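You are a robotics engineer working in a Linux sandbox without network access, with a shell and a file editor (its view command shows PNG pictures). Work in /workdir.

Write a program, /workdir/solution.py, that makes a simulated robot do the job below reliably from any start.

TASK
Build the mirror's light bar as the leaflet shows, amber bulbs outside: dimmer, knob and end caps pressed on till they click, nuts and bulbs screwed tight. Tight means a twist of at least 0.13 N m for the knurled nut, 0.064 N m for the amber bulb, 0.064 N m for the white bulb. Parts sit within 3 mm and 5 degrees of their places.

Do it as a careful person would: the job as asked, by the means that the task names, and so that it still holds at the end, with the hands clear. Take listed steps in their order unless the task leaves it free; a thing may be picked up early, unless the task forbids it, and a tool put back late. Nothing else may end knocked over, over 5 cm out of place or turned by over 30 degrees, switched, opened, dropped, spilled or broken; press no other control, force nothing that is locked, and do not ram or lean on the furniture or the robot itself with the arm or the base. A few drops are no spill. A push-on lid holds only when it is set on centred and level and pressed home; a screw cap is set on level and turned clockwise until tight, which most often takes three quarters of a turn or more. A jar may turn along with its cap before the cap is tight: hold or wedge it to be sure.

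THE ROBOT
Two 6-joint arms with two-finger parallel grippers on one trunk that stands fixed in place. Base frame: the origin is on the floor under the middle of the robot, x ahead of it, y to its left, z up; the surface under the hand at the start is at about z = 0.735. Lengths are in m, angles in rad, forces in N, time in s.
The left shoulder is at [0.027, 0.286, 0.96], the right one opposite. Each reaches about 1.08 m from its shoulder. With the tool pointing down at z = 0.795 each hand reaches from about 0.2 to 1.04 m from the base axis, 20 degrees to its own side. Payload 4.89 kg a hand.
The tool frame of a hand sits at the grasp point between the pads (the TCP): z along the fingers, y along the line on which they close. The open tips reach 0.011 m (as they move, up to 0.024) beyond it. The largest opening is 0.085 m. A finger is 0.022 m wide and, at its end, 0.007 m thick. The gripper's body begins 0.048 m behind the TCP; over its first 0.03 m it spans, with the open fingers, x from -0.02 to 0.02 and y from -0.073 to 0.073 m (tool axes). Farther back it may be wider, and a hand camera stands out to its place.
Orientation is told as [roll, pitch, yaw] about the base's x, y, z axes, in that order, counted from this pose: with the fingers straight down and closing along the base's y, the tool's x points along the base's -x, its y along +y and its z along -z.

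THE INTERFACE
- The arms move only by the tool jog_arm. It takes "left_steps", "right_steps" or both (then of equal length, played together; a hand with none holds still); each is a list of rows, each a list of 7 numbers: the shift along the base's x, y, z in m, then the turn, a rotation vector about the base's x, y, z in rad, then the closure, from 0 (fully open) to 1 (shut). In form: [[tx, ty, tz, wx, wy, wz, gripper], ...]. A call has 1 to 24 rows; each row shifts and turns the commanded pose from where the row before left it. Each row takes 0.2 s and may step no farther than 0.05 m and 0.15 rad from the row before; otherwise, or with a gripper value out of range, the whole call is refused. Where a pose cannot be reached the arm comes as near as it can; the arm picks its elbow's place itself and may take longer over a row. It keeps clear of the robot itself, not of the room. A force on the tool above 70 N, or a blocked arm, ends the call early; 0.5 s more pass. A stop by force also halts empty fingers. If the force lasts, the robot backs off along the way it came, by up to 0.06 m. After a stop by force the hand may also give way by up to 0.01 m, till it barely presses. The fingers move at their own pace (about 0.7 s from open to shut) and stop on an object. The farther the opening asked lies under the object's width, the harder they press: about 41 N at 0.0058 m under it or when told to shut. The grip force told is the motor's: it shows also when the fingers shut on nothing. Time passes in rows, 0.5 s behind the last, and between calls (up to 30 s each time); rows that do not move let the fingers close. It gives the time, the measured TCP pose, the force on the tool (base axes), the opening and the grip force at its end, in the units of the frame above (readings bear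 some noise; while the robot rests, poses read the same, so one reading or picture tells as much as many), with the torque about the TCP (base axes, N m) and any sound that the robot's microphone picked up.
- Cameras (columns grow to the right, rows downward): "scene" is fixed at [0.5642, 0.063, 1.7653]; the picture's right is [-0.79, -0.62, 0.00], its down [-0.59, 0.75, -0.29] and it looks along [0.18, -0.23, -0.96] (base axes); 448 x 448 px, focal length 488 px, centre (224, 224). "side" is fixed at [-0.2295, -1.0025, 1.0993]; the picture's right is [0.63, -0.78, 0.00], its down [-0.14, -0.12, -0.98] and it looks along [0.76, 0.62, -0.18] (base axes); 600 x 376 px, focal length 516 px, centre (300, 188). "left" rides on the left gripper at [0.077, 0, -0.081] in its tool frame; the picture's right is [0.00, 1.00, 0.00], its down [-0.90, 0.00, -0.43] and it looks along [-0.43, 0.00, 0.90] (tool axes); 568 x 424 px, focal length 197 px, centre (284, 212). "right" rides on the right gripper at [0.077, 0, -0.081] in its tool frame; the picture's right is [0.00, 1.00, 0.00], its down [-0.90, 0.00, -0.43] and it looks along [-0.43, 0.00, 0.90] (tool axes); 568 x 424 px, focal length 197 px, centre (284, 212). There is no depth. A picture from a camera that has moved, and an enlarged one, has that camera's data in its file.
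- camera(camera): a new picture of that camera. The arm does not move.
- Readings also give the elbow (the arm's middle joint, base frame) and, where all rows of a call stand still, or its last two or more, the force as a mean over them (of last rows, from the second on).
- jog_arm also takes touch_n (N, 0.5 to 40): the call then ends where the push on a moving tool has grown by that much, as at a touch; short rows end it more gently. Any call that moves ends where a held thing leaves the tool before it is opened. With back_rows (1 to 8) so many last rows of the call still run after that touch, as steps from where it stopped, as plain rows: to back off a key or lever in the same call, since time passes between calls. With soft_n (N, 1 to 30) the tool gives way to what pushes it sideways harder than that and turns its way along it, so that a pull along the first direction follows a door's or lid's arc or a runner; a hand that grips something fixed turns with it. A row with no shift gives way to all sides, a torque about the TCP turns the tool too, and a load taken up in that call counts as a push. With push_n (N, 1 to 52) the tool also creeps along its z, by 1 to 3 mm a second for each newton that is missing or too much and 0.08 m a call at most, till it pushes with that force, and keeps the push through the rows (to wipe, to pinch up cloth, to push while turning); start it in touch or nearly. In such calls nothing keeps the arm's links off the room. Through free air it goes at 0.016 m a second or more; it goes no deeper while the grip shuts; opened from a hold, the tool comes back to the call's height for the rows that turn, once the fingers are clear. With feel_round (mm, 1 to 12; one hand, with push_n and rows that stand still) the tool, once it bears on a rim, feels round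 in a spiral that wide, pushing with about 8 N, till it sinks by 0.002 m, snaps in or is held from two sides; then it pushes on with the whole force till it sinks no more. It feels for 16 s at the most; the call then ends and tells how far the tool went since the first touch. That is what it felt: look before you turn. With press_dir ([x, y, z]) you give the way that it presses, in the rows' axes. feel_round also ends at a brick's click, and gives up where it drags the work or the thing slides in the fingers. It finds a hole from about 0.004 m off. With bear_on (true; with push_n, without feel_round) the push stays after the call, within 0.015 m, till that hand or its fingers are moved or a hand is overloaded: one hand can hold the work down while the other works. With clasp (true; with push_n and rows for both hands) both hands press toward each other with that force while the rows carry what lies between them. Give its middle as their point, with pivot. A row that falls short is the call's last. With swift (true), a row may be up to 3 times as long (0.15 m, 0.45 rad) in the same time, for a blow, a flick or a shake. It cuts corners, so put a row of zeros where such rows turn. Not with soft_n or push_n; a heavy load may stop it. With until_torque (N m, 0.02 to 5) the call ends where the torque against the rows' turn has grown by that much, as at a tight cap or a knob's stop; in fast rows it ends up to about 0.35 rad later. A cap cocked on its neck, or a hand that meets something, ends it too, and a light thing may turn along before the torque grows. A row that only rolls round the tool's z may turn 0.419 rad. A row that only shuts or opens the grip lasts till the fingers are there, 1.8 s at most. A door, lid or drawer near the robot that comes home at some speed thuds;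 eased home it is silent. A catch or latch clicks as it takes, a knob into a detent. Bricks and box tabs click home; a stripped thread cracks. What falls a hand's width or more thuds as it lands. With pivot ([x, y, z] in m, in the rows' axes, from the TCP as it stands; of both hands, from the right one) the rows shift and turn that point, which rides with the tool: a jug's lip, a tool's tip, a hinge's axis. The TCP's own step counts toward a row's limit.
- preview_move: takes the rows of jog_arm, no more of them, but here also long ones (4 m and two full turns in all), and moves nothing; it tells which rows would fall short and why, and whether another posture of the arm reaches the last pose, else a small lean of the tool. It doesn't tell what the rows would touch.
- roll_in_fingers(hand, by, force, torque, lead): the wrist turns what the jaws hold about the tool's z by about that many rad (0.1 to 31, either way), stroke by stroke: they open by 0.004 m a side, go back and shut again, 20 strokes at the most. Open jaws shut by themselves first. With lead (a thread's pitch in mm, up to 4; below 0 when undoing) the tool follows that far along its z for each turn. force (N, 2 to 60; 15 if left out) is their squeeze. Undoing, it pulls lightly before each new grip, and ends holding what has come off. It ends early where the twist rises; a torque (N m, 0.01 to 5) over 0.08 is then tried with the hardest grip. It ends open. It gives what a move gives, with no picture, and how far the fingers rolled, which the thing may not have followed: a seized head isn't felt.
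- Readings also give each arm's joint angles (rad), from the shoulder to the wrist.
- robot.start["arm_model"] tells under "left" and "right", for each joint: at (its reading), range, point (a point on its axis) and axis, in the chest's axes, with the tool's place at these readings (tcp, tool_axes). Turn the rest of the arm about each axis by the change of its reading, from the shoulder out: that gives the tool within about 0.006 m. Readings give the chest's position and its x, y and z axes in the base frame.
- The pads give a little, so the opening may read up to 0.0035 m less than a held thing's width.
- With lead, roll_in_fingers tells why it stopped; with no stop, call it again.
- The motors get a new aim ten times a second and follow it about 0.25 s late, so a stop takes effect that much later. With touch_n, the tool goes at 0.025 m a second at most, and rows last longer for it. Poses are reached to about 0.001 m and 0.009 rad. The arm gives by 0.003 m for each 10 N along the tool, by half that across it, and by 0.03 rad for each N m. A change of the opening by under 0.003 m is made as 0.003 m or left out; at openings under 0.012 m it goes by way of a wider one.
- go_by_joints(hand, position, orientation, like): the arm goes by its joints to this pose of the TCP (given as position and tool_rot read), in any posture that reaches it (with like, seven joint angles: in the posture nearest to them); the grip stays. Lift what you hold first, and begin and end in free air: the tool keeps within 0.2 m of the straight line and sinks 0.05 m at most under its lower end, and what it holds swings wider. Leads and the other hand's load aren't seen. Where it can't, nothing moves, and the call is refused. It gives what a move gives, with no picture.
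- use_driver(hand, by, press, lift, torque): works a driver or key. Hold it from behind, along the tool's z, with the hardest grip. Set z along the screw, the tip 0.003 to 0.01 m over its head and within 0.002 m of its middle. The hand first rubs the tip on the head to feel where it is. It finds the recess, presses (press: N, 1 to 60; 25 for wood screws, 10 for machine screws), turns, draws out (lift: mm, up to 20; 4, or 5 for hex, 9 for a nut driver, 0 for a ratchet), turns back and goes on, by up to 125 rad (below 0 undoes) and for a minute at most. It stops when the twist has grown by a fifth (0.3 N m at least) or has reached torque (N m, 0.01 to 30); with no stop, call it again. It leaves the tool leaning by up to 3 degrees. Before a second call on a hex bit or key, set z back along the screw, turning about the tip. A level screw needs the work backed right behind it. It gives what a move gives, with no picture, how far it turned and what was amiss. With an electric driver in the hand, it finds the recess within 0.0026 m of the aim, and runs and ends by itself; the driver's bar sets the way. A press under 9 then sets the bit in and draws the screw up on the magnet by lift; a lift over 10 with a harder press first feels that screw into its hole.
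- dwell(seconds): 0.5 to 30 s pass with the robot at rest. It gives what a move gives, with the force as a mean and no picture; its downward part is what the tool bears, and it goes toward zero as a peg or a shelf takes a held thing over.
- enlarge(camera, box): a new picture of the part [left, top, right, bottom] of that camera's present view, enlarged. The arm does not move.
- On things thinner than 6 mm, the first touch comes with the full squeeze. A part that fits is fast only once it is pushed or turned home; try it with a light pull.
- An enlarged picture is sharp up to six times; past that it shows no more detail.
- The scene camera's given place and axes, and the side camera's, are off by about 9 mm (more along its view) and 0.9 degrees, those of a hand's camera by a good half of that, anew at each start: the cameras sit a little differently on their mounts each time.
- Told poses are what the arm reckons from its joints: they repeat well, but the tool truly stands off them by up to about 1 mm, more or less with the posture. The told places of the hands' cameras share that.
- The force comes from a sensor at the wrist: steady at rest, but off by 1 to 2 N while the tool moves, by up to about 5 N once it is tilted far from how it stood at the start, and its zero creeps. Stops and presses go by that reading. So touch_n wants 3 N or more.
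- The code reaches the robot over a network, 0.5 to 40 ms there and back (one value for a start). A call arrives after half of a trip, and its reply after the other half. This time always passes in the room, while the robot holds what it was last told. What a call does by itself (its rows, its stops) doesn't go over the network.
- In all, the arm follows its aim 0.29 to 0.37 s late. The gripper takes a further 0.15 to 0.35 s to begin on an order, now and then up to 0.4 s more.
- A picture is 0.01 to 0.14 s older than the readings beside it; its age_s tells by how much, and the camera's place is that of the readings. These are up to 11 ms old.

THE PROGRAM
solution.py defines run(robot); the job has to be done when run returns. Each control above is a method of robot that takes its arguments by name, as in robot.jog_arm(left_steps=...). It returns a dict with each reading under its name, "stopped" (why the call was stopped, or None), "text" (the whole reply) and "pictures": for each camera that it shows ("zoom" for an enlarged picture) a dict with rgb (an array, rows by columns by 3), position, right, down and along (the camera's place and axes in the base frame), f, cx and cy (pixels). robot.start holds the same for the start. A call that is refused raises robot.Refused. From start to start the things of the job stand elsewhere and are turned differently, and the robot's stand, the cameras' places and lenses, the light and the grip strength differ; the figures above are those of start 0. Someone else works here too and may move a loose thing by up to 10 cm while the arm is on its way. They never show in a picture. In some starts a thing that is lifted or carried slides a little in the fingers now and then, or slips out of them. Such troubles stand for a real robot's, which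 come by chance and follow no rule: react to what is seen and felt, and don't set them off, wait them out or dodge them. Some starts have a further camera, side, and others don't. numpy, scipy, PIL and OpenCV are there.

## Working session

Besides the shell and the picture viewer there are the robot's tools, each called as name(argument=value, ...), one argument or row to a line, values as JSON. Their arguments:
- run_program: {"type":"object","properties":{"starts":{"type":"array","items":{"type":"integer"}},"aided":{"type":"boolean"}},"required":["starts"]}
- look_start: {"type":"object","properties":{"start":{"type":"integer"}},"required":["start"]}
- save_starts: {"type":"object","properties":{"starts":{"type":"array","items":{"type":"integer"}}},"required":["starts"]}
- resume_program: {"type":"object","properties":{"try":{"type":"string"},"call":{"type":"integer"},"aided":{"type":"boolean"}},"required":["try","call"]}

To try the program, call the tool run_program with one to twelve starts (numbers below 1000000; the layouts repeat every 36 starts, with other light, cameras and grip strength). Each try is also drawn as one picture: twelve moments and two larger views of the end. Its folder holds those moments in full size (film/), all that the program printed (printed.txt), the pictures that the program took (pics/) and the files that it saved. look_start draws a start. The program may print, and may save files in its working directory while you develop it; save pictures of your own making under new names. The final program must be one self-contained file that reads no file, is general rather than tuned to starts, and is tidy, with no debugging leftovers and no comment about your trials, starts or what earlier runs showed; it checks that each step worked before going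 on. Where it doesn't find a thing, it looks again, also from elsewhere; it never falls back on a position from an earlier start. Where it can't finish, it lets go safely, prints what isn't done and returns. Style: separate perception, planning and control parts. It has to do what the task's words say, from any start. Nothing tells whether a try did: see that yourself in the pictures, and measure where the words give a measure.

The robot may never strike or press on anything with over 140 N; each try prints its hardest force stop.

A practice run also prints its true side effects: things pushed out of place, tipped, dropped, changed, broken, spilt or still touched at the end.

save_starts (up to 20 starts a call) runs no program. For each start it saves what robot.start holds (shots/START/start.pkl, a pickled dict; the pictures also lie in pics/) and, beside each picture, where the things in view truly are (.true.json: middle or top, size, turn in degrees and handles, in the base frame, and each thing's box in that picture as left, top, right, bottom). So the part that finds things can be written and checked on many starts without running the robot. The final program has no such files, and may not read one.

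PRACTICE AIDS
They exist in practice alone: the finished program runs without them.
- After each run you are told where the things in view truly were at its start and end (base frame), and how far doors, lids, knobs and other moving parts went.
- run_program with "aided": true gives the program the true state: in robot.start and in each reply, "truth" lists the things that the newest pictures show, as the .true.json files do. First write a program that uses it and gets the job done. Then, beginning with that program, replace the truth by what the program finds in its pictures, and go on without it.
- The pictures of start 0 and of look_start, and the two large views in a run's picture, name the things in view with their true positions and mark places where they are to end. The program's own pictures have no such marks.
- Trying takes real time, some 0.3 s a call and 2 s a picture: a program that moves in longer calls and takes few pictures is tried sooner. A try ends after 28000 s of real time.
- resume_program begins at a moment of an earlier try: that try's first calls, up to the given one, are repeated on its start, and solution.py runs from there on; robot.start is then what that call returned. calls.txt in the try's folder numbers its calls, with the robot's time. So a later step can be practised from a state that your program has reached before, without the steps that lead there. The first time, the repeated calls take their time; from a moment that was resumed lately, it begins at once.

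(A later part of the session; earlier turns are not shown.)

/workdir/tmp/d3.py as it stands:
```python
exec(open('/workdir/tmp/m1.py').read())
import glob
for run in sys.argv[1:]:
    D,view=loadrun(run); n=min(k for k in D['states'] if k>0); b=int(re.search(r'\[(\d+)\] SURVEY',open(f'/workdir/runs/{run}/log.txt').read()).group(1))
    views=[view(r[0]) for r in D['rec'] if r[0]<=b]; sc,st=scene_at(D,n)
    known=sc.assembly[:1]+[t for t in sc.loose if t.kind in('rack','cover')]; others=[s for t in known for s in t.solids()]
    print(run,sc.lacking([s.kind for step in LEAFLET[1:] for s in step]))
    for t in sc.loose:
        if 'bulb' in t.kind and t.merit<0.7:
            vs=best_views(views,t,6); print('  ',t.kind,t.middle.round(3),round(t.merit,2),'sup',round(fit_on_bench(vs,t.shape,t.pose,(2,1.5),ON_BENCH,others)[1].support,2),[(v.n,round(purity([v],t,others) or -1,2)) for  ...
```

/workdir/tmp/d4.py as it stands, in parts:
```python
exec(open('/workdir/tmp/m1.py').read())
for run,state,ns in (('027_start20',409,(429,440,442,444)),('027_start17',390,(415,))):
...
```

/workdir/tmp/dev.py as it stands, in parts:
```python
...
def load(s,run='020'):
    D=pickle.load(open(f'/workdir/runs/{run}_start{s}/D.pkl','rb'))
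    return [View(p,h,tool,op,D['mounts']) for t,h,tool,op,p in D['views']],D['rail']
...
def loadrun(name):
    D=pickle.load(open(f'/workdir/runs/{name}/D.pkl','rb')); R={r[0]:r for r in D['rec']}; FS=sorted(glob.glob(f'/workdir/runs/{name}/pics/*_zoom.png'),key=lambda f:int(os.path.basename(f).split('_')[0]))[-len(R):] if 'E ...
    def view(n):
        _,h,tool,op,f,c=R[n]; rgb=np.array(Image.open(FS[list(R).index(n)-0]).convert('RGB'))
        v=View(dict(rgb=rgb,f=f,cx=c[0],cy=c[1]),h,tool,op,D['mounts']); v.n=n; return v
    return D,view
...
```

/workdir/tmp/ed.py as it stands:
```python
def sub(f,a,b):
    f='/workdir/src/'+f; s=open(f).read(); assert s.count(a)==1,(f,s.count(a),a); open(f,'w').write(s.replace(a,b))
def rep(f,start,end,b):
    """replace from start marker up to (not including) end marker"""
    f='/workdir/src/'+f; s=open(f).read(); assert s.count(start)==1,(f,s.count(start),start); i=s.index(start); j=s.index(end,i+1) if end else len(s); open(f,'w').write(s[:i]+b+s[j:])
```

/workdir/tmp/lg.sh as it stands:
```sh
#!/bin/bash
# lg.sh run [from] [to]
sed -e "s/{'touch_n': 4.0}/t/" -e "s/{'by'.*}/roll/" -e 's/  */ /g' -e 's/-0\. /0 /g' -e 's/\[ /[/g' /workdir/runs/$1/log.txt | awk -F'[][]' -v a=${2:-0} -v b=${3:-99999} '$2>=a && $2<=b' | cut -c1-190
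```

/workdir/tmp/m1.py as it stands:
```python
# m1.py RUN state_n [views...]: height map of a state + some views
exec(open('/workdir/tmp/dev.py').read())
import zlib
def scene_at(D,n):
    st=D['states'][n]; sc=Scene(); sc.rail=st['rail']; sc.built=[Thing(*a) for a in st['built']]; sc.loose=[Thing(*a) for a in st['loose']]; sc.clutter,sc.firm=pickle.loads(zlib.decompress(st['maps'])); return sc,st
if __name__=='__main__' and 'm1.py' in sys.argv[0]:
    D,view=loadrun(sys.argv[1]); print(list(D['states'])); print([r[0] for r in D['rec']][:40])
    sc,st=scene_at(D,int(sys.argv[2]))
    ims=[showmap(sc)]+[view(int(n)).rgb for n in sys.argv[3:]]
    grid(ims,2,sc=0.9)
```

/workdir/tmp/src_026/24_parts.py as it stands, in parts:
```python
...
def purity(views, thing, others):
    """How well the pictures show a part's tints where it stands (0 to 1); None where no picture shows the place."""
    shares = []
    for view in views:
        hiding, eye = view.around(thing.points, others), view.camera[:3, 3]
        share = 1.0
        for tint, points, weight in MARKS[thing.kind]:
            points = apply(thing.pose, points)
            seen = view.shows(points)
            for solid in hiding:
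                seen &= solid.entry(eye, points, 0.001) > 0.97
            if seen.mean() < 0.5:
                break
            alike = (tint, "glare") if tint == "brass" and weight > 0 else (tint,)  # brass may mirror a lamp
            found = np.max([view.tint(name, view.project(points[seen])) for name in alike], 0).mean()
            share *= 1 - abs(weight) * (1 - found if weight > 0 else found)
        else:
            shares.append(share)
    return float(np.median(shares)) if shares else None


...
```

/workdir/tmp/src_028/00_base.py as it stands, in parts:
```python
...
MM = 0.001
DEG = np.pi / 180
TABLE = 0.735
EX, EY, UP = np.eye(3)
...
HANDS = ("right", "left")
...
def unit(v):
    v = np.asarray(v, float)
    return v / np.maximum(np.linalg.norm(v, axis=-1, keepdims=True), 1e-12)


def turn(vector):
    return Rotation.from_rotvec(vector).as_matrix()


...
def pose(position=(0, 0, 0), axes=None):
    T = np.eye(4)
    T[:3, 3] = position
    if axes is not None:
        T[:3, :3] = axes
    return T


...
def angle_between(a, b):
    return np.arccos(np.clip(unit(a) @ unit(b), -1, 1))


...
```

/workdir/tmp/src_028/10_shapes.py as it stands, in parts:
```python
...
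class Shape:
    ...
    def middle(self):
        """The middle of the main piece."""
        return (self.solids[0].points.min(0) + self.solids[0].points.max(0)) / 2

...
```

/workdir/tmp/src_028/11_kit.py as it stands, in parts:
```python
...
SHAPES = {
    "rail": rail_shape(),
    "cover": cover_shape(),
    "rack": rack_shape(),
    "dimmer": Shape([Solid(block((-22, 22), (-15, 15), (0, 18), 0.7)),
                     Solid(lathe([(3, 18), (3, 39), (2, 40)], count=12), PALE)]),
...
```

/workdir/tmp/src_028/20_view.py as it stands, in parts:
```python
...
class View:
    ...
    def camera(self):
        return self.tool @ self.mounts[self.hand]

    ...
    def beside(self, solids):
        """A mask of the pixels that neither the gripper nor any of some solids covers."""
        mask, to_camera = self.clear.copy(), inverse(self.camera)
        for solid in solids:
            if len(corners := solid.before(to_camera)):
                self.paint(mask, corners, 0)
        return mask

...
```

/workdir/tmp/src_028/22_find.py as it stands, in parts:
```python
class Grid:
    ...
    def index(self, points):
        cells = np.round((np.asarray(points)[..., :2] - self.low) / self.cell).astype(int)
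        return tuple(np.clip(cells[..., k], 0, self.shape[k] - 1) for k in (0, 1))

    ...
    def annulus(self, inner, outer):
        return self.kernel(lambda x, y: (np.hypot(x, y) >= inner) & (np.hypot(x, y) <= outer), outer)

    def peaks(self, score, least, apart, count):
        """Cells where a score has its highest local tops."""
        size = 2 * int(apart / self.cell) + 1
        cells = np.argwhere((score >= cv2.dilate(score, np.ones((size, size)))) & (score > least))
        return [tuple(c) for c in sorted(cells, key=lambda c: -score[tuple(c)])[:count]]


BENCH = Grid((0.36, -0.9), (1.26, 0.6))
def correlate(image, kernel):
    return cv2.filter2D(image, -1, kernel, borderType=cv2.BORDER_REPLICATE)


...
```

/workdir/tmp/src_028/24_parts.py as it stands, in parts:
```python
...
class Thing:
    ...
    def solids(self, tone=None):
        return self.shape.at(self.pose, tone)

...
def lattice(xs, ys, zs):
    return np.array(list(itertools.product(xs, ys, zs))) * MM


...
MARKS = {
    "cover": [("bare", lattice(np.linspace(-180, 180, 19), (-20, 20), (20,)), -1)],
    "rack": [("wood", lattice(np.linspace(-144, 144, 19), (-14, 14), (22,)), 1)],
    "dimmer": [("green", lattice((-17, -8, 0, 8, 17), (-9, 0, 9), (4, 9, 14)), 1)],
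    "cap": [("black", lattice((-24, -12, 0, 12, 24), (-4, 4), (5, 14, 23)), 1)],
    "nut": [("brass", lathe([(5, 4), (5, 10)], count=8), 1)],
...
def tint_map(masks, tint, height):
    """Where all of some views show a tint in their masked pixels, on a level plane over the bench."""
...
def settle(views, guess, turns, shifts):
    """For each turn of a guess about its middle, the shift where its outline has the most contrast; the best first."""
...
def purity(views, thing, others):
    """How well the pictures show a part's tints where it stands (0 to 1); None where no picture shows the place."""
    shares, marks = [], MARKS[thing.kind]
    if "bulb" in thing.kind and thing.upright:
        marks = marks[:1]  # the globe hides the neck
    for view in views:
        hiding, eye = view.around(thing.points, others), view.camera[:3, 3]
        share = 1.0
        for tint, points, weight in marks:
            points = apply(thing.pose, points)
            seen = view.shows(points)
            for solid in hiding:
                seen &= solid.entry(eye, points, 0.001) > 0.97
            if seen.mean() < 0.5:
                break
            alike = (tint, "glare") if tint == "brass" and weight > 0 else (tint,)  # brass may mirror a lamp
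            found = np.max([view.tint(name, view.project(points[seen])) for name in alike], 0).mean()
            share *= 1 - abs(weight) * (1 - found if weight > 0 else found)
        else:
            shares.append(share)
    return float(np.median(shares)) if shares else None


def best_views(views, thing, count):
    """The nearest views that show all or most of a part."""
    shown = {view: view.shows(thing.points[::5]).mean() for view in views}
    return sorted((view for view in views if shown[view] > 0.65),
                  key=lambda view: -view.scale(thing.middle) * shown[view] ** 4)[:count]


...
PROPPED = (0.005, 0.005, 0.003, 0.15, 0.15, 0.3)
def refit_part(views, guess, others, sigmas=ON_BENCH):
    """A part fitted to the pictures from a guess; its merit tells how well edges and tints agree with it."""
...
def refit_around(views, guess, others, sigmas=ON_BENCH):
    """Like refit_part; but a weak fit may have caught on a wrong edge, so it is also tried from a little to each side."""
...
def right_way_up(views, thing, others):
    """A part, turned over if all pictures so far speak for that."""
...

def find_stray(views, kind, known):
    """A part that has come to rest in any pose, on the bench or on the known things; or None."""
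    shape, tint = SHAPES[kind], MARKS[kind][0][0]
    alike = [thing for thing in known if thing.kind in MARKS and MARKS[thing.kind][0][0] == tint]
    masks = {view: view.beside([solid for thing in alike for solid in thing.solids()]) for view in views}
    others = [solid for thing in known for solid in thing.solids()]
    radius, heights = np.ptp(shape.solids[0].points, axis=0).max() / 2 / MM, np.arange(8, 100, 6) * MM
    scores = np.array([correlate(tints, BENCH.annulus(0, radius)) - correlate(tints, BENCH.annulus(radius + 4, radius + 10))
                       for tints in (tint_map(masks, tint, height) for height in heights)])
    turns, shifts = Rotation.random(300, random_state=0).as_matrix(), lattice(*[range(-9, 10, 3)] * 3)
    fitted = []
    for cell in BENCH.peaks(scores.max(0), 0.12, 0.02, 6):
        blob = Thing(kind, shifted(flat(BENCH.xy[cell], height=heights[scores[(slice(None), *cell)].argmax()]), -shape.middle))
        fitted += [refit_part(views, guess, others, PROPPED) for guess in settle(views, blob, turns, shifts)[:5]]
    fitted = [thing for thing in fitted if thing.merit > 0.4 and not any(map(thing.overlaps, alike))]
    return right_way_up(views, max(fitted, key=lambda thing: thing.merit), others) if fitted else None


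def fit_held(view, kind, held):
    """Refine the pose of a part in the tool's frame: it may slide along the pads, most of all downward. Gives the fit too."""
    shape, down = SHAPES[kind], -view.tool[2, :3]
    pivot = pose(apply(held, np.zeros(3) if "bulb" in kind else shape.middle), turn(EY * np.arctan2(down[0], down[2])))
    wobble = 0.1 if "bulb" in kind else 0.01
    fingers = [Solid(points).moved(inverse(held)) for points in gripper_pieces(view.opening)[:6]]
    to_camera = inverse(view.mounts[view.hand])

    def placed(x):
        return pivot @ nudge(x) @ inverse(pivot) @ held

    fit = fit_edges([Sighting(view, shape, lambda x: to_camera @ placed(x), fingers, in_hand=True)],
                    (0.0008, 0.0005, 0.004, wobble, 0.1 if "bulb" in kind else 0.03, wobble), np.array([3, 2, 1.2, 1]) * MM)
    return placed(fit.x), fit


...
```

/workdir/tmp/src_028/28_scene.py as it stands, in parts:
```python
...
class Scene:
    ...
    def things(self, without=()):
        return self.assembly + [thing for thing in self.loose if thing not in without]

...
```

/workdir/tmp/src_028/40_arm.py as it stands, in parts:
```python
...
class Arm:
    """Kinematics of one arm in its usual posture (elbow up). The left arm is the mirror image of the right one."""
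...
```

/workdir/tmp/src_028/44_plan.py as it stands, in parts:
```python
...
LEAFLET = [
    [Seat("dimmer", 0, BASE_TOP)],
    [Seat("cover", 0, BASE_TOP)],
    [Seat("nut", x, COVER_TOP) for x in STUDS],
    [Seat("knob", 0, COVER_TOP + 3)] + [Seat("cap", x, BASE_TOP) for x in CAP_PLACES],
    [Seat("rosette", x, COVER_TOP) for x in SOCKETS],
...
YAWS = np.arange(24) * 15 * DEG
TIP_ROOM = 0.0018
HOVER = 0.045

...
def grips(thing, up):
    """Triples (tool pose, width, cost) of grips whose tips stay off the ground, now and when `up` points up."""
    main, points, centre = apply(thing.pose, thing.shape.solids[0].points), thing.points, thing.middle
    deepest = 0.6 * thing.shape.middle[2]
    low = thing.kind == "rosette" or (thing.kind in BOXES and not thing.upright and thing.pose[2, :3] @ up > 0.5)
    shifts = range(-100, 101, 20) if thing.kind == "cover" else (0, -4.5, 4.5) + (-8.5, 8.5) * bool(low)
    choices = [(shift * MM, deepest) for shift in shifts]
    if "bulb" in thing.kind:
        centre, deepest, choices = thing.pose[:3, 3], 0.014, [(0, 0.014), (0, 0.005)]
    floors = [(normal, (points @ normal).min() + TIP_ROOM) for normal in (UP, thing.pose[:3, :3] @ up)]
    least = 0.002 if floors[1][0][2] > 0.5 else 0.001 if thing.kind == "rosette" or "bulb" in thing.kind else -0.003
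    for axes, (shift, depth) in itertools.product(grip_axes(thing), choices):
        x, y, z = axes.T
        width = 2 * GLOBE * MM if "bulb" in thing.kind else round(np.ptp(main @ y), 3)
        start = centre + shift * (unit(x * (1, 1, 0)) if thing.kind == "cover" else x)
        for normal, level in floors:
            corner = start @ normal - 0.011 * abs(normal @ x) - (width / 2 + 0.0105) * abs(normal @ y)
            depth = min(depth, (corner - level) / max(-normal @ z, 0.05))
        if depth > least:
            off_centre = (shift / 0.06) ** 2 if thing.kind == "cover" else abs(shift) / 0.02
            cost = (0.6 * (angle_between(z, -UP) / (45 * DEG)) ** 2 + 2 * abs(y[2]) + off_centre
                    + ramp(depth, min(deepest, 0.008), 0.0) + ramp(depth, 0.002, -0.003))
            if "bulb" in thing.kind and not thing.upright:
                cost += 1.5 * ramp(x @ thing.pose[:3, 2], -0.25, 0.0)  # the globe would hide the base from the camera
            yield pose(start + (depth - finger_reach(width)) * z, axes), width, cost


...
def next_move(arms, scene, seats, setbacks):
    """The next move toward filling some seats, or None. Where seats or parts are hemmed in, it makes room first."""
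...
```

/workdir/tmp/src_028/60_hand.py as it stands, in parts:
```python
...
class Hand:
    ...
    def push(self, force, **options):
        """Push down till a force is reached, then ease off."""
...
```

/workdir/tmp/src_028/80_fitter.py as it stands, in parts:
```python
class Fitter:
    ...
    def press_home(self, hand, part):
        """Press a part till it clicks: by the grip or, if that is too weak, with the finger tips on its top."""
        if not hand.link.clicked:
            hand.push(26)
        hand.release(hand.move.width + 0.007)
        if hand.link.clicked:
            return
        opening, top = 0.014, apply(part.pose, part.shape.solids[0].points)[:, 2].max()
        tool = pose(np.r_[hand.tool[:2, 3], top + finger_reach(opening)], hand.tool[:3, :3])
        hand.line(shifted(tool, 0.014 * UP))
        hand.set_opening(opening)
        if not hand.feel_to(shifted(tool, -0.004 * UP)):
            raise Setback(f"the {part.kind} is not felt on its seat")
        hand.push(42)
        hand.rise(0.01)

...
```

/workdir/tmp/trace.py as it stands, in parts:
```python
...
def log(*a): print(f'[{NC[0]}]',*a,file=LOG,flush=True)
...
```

View /workdir/tmp/g1.png

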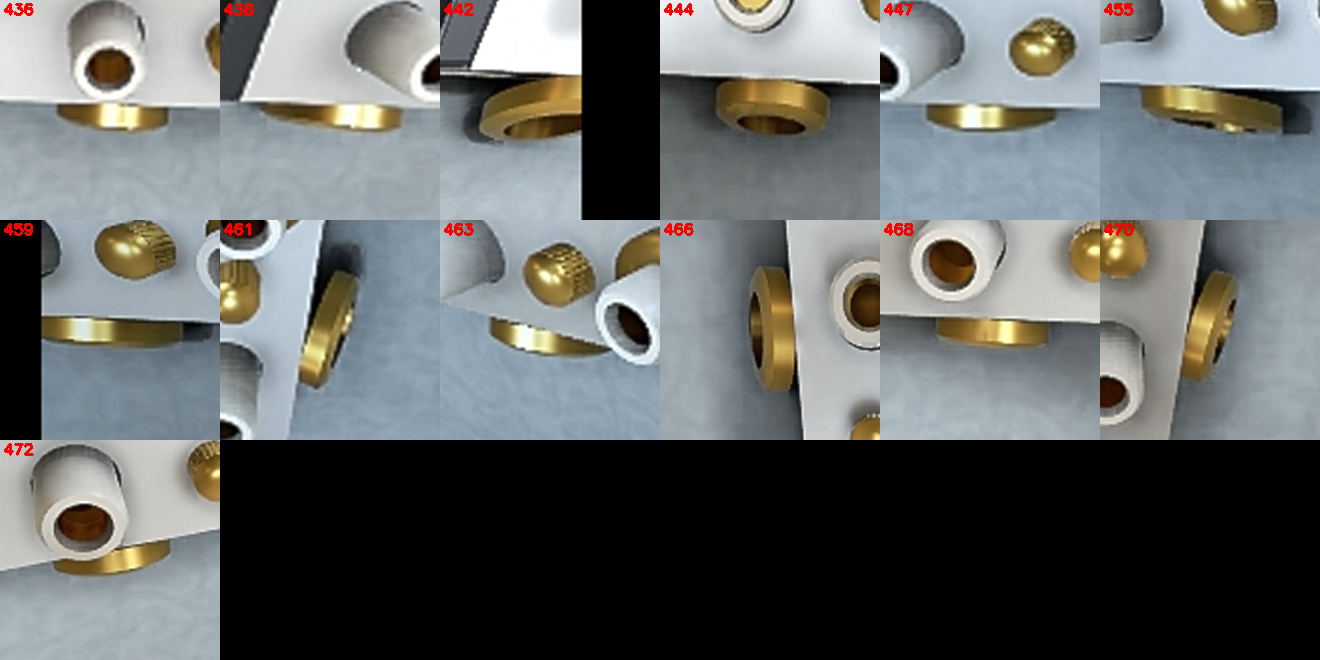

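```bash
cd /workdir && cat > tmp/d5.py <<'E'
exec(open('/workdir/tmp/m1.py').read())
def survey_views(run,b):
    D,view=loadrun(run); sv=[int(x) for x in re.findall(r'\[(\d+)\] SETBACK',open(f'/workdir/runs/{run}/log.txt').read()) if int(x)<b]; a=max(sv+[0])
    views=[view(r[0]) for r in D['rec'] if a<r[0]<=b]; sc,st=scene_at(D,max(k for k in D['states'] if k<=b)); return D,views,sc
if 'd5.py' in sys.argv[0]:
    D,views,sc=survey_views('028_start27',472); kind='rosette'; known=sc.things(); P=np.array([0.771,-0.249,0.758])
    print(len(views),[t.kind[:3] for t in sc.loose])
    shape, tint = SHAPES[kind], 'brass'
    alike = [thing for thing in known if thing.kind in MARKS and MARKS[thing.kind][0][0] == tint]
    others = [solid for thing in known for solid in thing.solids()]
    radius, heights = 23, np.arange(8, 100, 6) * MM; ims=[]
    for sol in ([s for t in alike for s in t.solids()],others):
        masks = {view: view.beside(sol) for view in views}
        T=np.array([tint_map(masks, tint, height) for height in heights])
        scores = np.array([correlate(t, BENCH.annulus(0, radius)) - correlate(t, BENCH.annulus(radius + 4, radius + 10)) for t in T])
        print([(BENCH.xy[c].round(3).tolist(),round(float(scores.max(0)[c]),2)) for c in BENCH.peaks(scores.max(0), 0.05, 0.02, 8)])
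        i,j=BENCH.index(P); print(T[:,i-12:i+12,j-12:j+12].max((1,2)).round(2))
    t=Thing(kind,pose(P,turn(UP*1.53)@turn(EX*np.pi/2))@pose(-shape.middle))
    for tt in (t,replace(t,pose=t.pose@pose(2*shape.middle,turn(EX*np.pi)))):
        r=refit_part(views,tt,others,PROPPED); print(r.middle.round(4),r.pose[:3,2].round(2),r.merit,purity(best_views(views,r,6),r,others))
E
python3 tmp/d5.py; cat src/22_find.py | sed -n 1,50p
```

```text
18 ['rac', 'sle', 'whi', 'whi', 'sle', 'sle', 'amb', 'amb', 'sle']
[([0.58, -0.08], 0.8), ([0.73, 0.136], 0.69), ([0.556, -0.898], 0.68), ([0.636, 0.328], 0.29), ([0.636, 0.558], 0.27), ([0.61, -0.488], 0.26), ([0.556, -0.77], 0.24), ([0.556, -0.698], 0.24)]
[0.53 0.58 0.71 0.82 1.   0.98 0.61 0.61 0.4  0.35 0.24 0.2  0.15 0.15 0.12 0.12]
[([0.556, -0.898], 0.68), ([0.772, -0.25], 0.36), ([0.636, 0.328], 0.29), ([0.636, 0.558], 0.27), ([0.61, -0.488], 0.26), ([0.556, -0.77], 0.24), ([0.556, -0.698], 0.24), ([0.694, -0.582], 0.23)]
[1.   1.   1.   1.   1.   0.98 0.61 0.61 0.47 0.48 0.37 0.2  0.15 0.15 0.12 0.12]
[ 0.7698 -0.2482  0.7555] [ 0.99 -0.09 -0.08] 0.20957153779976567 0.2595941126346588
[ 0.7689 -0.2481  0.7565] [-1.    0.09  0.03] 0.22975886234978213 0.30000001192092896


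class Grid:
    """A patch of the bench in square cells, rows along x and columns along y."""

    def __init__(self, low, high, cell=0.002):
        self.low, self.cell = np.array(low[:2], float), cell
        xs, ys = (np.arange(a, b, cell) for a, b in zip(low[:2], high[:2]))
        self.xy = np.stack(np.meshgrid(xs, ys, indexing="ij"), -1)
        self.shape = self.xy.shape[:2]

    def index(self, points):
        cells = np.round((np.asarray(points)[..., :2] - self.low) / self.cell).astype(int)
        return tuple(np.clip(cells[..., k], 0, self.shape[k] - 1) for k in (0, 1))

    def pixels(self, view, z):
        camera = view.camera
        across = (self.xy[:, :1, :1] - camera[0, 3]) * camera[0, :3] + (z - camera[2, 3]) * camera[2, :3]
        along = (self.xy[:1, :, 1:] - camera[1, 3]) * camera[1, :3]
        return view.pixels(across.astype(np.float32) + along.astype(np.float32)).astype(np.float32)

    def footprint(self, points):
        mask = np.zeros(self.shape, np.uint8)
        hull = cv2.convexHull(((points[:, 1::-1] - self.low[::-1]) / self.cell).astype(np.float32))
        cv2.fillConvexPoly(mask, np.round(hull * 16).astype(np.int32), 1, shift=4)
        return mask > 0

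    def kernel(self, test, reach):
        """An averaging filter over the cells, at (x, y) in mm from its middle, that pass the test."""
        span = np.arange(-int(reach * MM / self.cell) - 1, int(reach * MM / self.cell) + 2) * self.cell / MM
        mask = test(*np.meshgrid(span, span, indexing="ij")).astype(np.float32)
        return mask / mask.sum()

    def annulus(self, inner, outer):
        return self.kernel(lambda x, y: (np.hypot(x, y) >= inner) & (np.hypot(x, y) <= outer), outer)

    def peaks(self, score, least, apart, count):
        """Cells where a score has its highest local tops."""
        size = 2 * int(apart / self.cell) + 1
        cells = np.argwhere((score >= cv2.dilate(score, np.ones((size, size)))) & (score > least))
        return [tuple(c) for c in sorted(cells, key=lambda c: -score[tuple(c)])[:count]]


BENCH = Grid((0.36, -0.9), (1.26, 0.6))


def correlate(image, kernel):
    return cv2.filter2D(image, -1, kernel, borderType=cv2.BORDER_REPLICATE)
```

```bash
cd /workdir && for f in runs/0[12]*/log.txt; do awk -v r=$(basename $(dirname $f)) '/MOVE/{m=$0} /  opening/{o=$0} /held thing left the tool/{split(m,a,"s "); sub(/.*MOVE [0-9]*s /,"",m); print r, substr(m,1,75), "|", o, "|", $1,$5}' $f; done | cut -c1-170; tmp/lg.sh 028_start25 100 112 | cut -c1-120
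```

```text
022_start2 rosette right at [0.632, -0.017] tilt 0,0 cost 0.0 -> the rosette at +48 mm | [299]   opening -0.4 force 23.5 | [301] 106.3
022_start2 rosette left at [0.616, 0.064] tilt 0,0 cost 0.0 -> the rosette at +142 mm | [368]   opening -1.1 force 22.7 | [370] 129.5
024_start11 knob right at [0.984, -0.537] tilt 12,12 cost 1.9 -> [0.564, -0.166] | [215]   opening -0.4 force 29.0 | [219] 42.6
024_start12 cap right at [0.838, -0.006] tilt 0,0 cost 1.0 -> the cap at +198 mm | [232]   opening 0.0 force 26.1 | [249] 68.8
024_start14 cap left at [0.548, 0.05] tilt 0,0 cost 2.0 -> the cap at +198 mm | [185]   opening 0.0 force 21.0 | [205] 67.4
024_start14 cap right at [0.828, -0.012] tilt 0,0 cost 1.3 -> the cap at -198 mm | [249]   opening 0.0 force 18.9 | [269] 40.2
025_start5 rosette right at [0.72, -0.179] tilt 0,0 cost 0.0 -> the rosette at +48 mm | [276]   opening -1.7 force 20.5 | [278] 130.7
027_start18 rosette left at [0.708, 0.016] tilt 0,0 cost 0.0 -> the rosette at +142 mm | [323]   opening -1.2 force 22.4 | [325] 101.5
028_start24 rosette left at [0.601, 0.053] tilt 0,0 cost 0.0 -> the rosette at +142 mm | [252]   opening -1.3 force 26.3 | [253] 68.2
028_start25 dimmer left at [0.556, -0.168] tilt 0,0 cost 0.0 -> the dimmer at +0 mm | [110]   opening 0.1 force 42.4 | [111] 71.1
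028_start27 rosette left at [0.631, 0.012] tilt 0,0 cost 0.1 -> the rosette at +48 mm | [238]   opening -0.9 force 20.1 | [240] 103.0
028_start27 rosette right at [0.509, -0.29] tilt 0,0 cost 0.0 -> the rosette at -142 mm | [343]   opening -0.2 force 20.8 | [345] 111.3
028_start27 rosette right at [0.616, -0.164] tilt 0,0 cost 0.1 -> the rosette at -142 m | [428]   opening -1.6 force 18.8 | [430] 130.6
[100] r t z 23.2 F [-0.1 -2.3 1.3] op 0.0439 TOUCH stopped in row 5 (right hand)=the force on the tool changed by as muc
[100] feel err [0.3 0.1 4. 0.1 -0.3 0. ]
[102] MOVE 403s dimmer left at [0.556, -0.168] tilt 0,0 cost 0.0 -> the dimmer at +0 mm
[107] part dimmer [-0.9 -0.2 -0.1 0. 0 0.1] merit 0.66 sup 0.91
[109] l t z 26.4 F [0.2 0.8 -0.1] op 0.0445 
[109] feel err [0.5 -0.5 -0.8 0.2 0.1 -0.1]
[109] grip err [0.5 -0.5 -0.8 0.2 0.1 -0.1]
[110] opening 0.1 force 42.4
[111] l {} z 71.1 F [0. 0.2 -0.4] op 0.0193 the held thing left the tool stopped in row 5 (left hand)=the held thing lef
[111] SETBACK the dimmer is not between the fingers
```

```bash
cd /workdir && cat > tmp/e1.py <<'E'
exec(open('/workdir/tmp/ed.py').read())
sub('44_plan.py','''    deepest = 0.6 * thing.shape.middle[2]
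''','''    deepest, room = 0.6 * thing.shape.middle[2], 0.0018
    if thing.kind == "rosette" and thing.upright:  # its rim is so low that the tips go right down to the bench
        deepest, room = thing.shape.middle[2], 0.0
''')
sub('44_plan.py','.min() + TIP_ROOM)','.min() + room)')
sub('44_plan.py','TIP_ROOM = 0.0018\n','')
sub('80_fitter.py','''        if not hand.link.clicked:
            hand.push(26)
''','''        for force in (12, 26):
            if not hand.link.clicked:
                hand.push(force)
''')
sub('24_parts.py','''    shares, marks = [], MARKS[thing.kind]
    if "bulb" in thing.kind and thing.upright:
        marks = marks[:1]  # the globe hides the neck
    for view in views:
        hiding, eye = view.around(thing.points, others), view.camera[:3, 3]
        share = 1.0
        for tint, points, weight in marks:
''','''    shares = []
    for view in views:
        hiding, eye = view.around(thing.points, others), view.camera[:3, 3]
        share, facing = 1.0, unit(eye - thing.middle) @ thing.pose[:3, 2]
        second_hidden = abs(facing) < 0.5 if thing.kind == "rosette" else thing.upright  # its hole, or a bulb's neck
        for tint, points, weight in MARKS[thing.kind][:1 if second_hidden else 2]:
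''')
rep('24_parts.py','def find_stray','def fit_held','''def blobs(views, kind, screens):
    """Points over the bench where, beside some solids, all pictures show a patch of a part's tint and size."""
    masks, heights = {view: view.beside(screens) for view in views}, np.arange(8, 100, 6) * MM
    radius = np.ptp(SHAPES[kind].solids[0].points, axis=0).max() / 2 / MM
    patch, around = BENCH.annulus(0, radius), BENCH.annulus(radius + 4, radius + 10)
    maps = (tint_map(masks, MARKS[kind][0][0], height) for height in heights)
    scores = np.dstack([correlate(tints, patch) - correlate(tints, around) for tints in maps])
    return [np.r_[BENCH.xy[cell], TABLE + heights[scores[cell].argmax()]] for cell in BENCH.peaks(scores.max(2), 0.12, 0.02, 6)]


def find_stray(views, kind, known):
    """A part that has come to rest in any pose, on the bench or on the known things; or None."""
    alike = [thing for thing in known if thing.kind in MARKS and MARKS[thing.kind][0][0] == MARKS[kind][0][0]]
    others = [solid for thing in known for solid in thing.solids()]
    turns, shifts = Rotation.random(300, random_state=0).as_matrix(), lattice(*[range(-9, 10, 3)] * 3)
    fitted = []
    for point in blobs(views, kind, others) + blobs(views, kind, [solid for thing in alike for solid in thing.solids()]):
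        guesses = settle(views, Thing(kind, pose(point - SHAPES[kind].middle)), turns, shifts)[:5]
        best = max((refit_part(views, guess, others, PROPPED) for guess in guesses), key=lambda thing: thing.merit)
        fitted.append(refit_around(views, best, others, PROPPED))
    fitted = [thing for thing in fitted if thing.merit > 0.45 and not any(map(thing.overlaps, alike))]
    return right_way_up(views, max(fitted, key=lambda thing: thing.merit), others) if fitted else None


''')
E
python3 tmp/e1.py; cat > tmp/d6.py <<'E'
exec(open('/workdir/tmp/d5.py').read())
run=sys.argv[1]; kind=sys.argv[2]
for b in map(int,sys.argv[3:]):
    D,views,sc=survey_views(run,b); t0=time.time()
    sc.loose=[t for t in sc.loose if t.kind!=kind]
    r=find_stray(views,kind,sc.things()); print(b,len(views),r and (r.middle.round(4),r.pose[:3,2].round(2),round(r.merit,2),r.evidence),round(time.time()-t0))
    if r:
        sc.loose.append(r); z=pickle.load(open(f'/workdir/shots/0/start.pkl','rb')); arms={h:Arm(z,h) for h in HANDS}
        st=D['states'][max(k for k in D['states'] if k<=b)]; seats=[x for step in LEAFLET for x in step if (x.kind,x.x) in st['open'] and x.kind==kind]
        m=next_move(arms,sc,seats,0); tl=lambda T:f'{angle_between(T[:3,2],-UP)/DEG:.0f}'
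        print(m and (m.hand,m.cost,m.thing.kind,tl(m.thing.pose@m.grasp),tl(m.goal@m.grasp),m.goal[:3,2].round(2),m.seat))
E
python3 tmp/d6.py 028_start27 rosette 472 510 549; python3 tmp/d3.py 028_start28 028_start29; sed -n '/^def long_part_guesses/,/^def [a-km-z]/p' src/22_find.py
```

```text
472 18 (array([ 0.7698, -0.2487,  0.7576]), array([-0.93,  0.06, -0.36]), np.float64(0.68), 0.0) 27
('right', np.float64(7.188098990553936), 'rosette', '14', '26', array([-0.38,  0.93,  0.  ]), None)
510 18 (array([ 0.771 , -0.248 ,  0.7585]), array([ 0.93, -0.09,  0.35]), np.float64(0.82), 0.0) 26
('right', np.float64(3.593970667169851), 'rosette', '25', '44', array([0., 0., 1.]), None)
549 18 (array([ 0.7693, -0.2483,  0.7576]), array([-0.93,  0.09, -0.35]), np.float64(0.71), 0.0) 21
('right', np.float64(6.459580736150305), 'rosette', '0', '21', array([-0.75,  0.67,  0.  ]), None)
028_start28 ['amber bulb']
   amber bulb [0.952 0.135 0.759] 0.59 sup 0.91 [(20, 0.41), (22, 0.57), (18, 0.35), (3, 0.49), (14, 0.43), (16, 0.35)]
028_start29 ['amber bulb', 'amber bulb']
   white bulb [ 1.209 -0.869  0.759] 0.55 sup 0.73 [(9, 1.0)]
def long_part_guesses(views, kind):
    """Pairs of a pose and the view that suggests it, the likeliest first."""
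    guesses = sorted(((*guess, view) for view in views for guess in hole_rows(view, kind)), key=lambda g: -g[0])
    return [guess[1:] for guess in guesses]


def find_rail(views, shape):
```

```bash
cd /workdir && ls && wc -l src/*.py && cat build.sh dev.sh && ls tmp | head -80
```

```text
__pycache__
build.sh
dev.sh
pics
runs
shots
solution.py
src
start0
tmp
    93 src/00_base.py
   150 src/10_shapes.py
    99 src/11_kit.py
   229 src/20_view.py
   111 src/22_find.py
   330 src/24_parts.py
    46 src/26_calibrate.py
   102 src/28_scene.py
    89 src/40_arm.py
    95 src/42_space.py
   403 src/44_plan.py
   151 src/60_hand.py
   151 src/70_lookout.py
   155 src/80_fitter.py
    60 src/90_main.py
  2264 total
#!/bin/bash
# usage: build.sh [main file]
cd /workdir; cat src/[0-8]*.py ${1:-src/90_main.py} > solution.py; python3 -m py_compile solution.py && wc -l solution.py
#!/bin/bash
# usage: dev.sh [try call] ; env STEPS=n limits the leaflet, MS=most setbacks
cd /workdir; cat src/*.py tmp/trace.py > solution.py
python3 - "$@" >> solution.py <<'PY'
import sys,pickle,zlib,os
if len(sys.argv)>2:
    D=pickle.load(open(f'runs/{sys.argv[1]}/D.pkl','rb')); n=int(sys.argv[2]); st=dict(D['states'][n],n=n,mounts=D['mounts'])
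    s=int(sys.argv[1].split('start')[1]); z=pickle.load(open(f'shots/{s%36}/start.pkl','rb')); st['start']={k:z[k] for k in('arm_model','chest position')}
    print(f'RESUME="{zlib.compress(pickle.dumps(st)).hex()}"')
else: print('RESUME=None')
if os.environ.get('STEPS'): print(f'del LEAFLET[{os.environ["STEPS"]}:]')
if os.environ.get('MS'): print(f'MOST_SETBACKS={os.environ["MS"]}')
PY
python3 -m py_compile solution.py && wc -l solution.py
P.pkl
a1.py
b1.py
ba.py
c1.py
c2.py
cal.pkl
d1.py
d2.py
d3.py
d4.py
d5.py
d6.py
dev.py
dims.py
dims2.py
e1.py
ed.py
explib.py
found.pkl
g1.png
g2.png
g3.png
geo.py
grid.py
h1.py
h2.py
h3.py
h4.py
ims.pkl
k1.py
k2.py
k3.py
k4.py
k5.py
k6.py
k7.py
k8.py
k9.py
lab1.py
leaf.png
lg.sh
m1.py
m2.py
m3.py
m4.py
m5.py
m6.py
m7.py
m8.py
m_collect.py
m_scene0.png
m_scene1.png
m_scene2.png
maps.pkl
mem.py
mm.py
mont.py
mounts.pkl
p1.py
p2.py
p3.py
p4.py
p5.py
p6.py
s1.py
s2.py
s3.py
showD.py
src_022
src_024
src_026
src_028
sum.sh
t_ik.py
trace.py
truth.py
v.py
vis0.py
xlib.py
```

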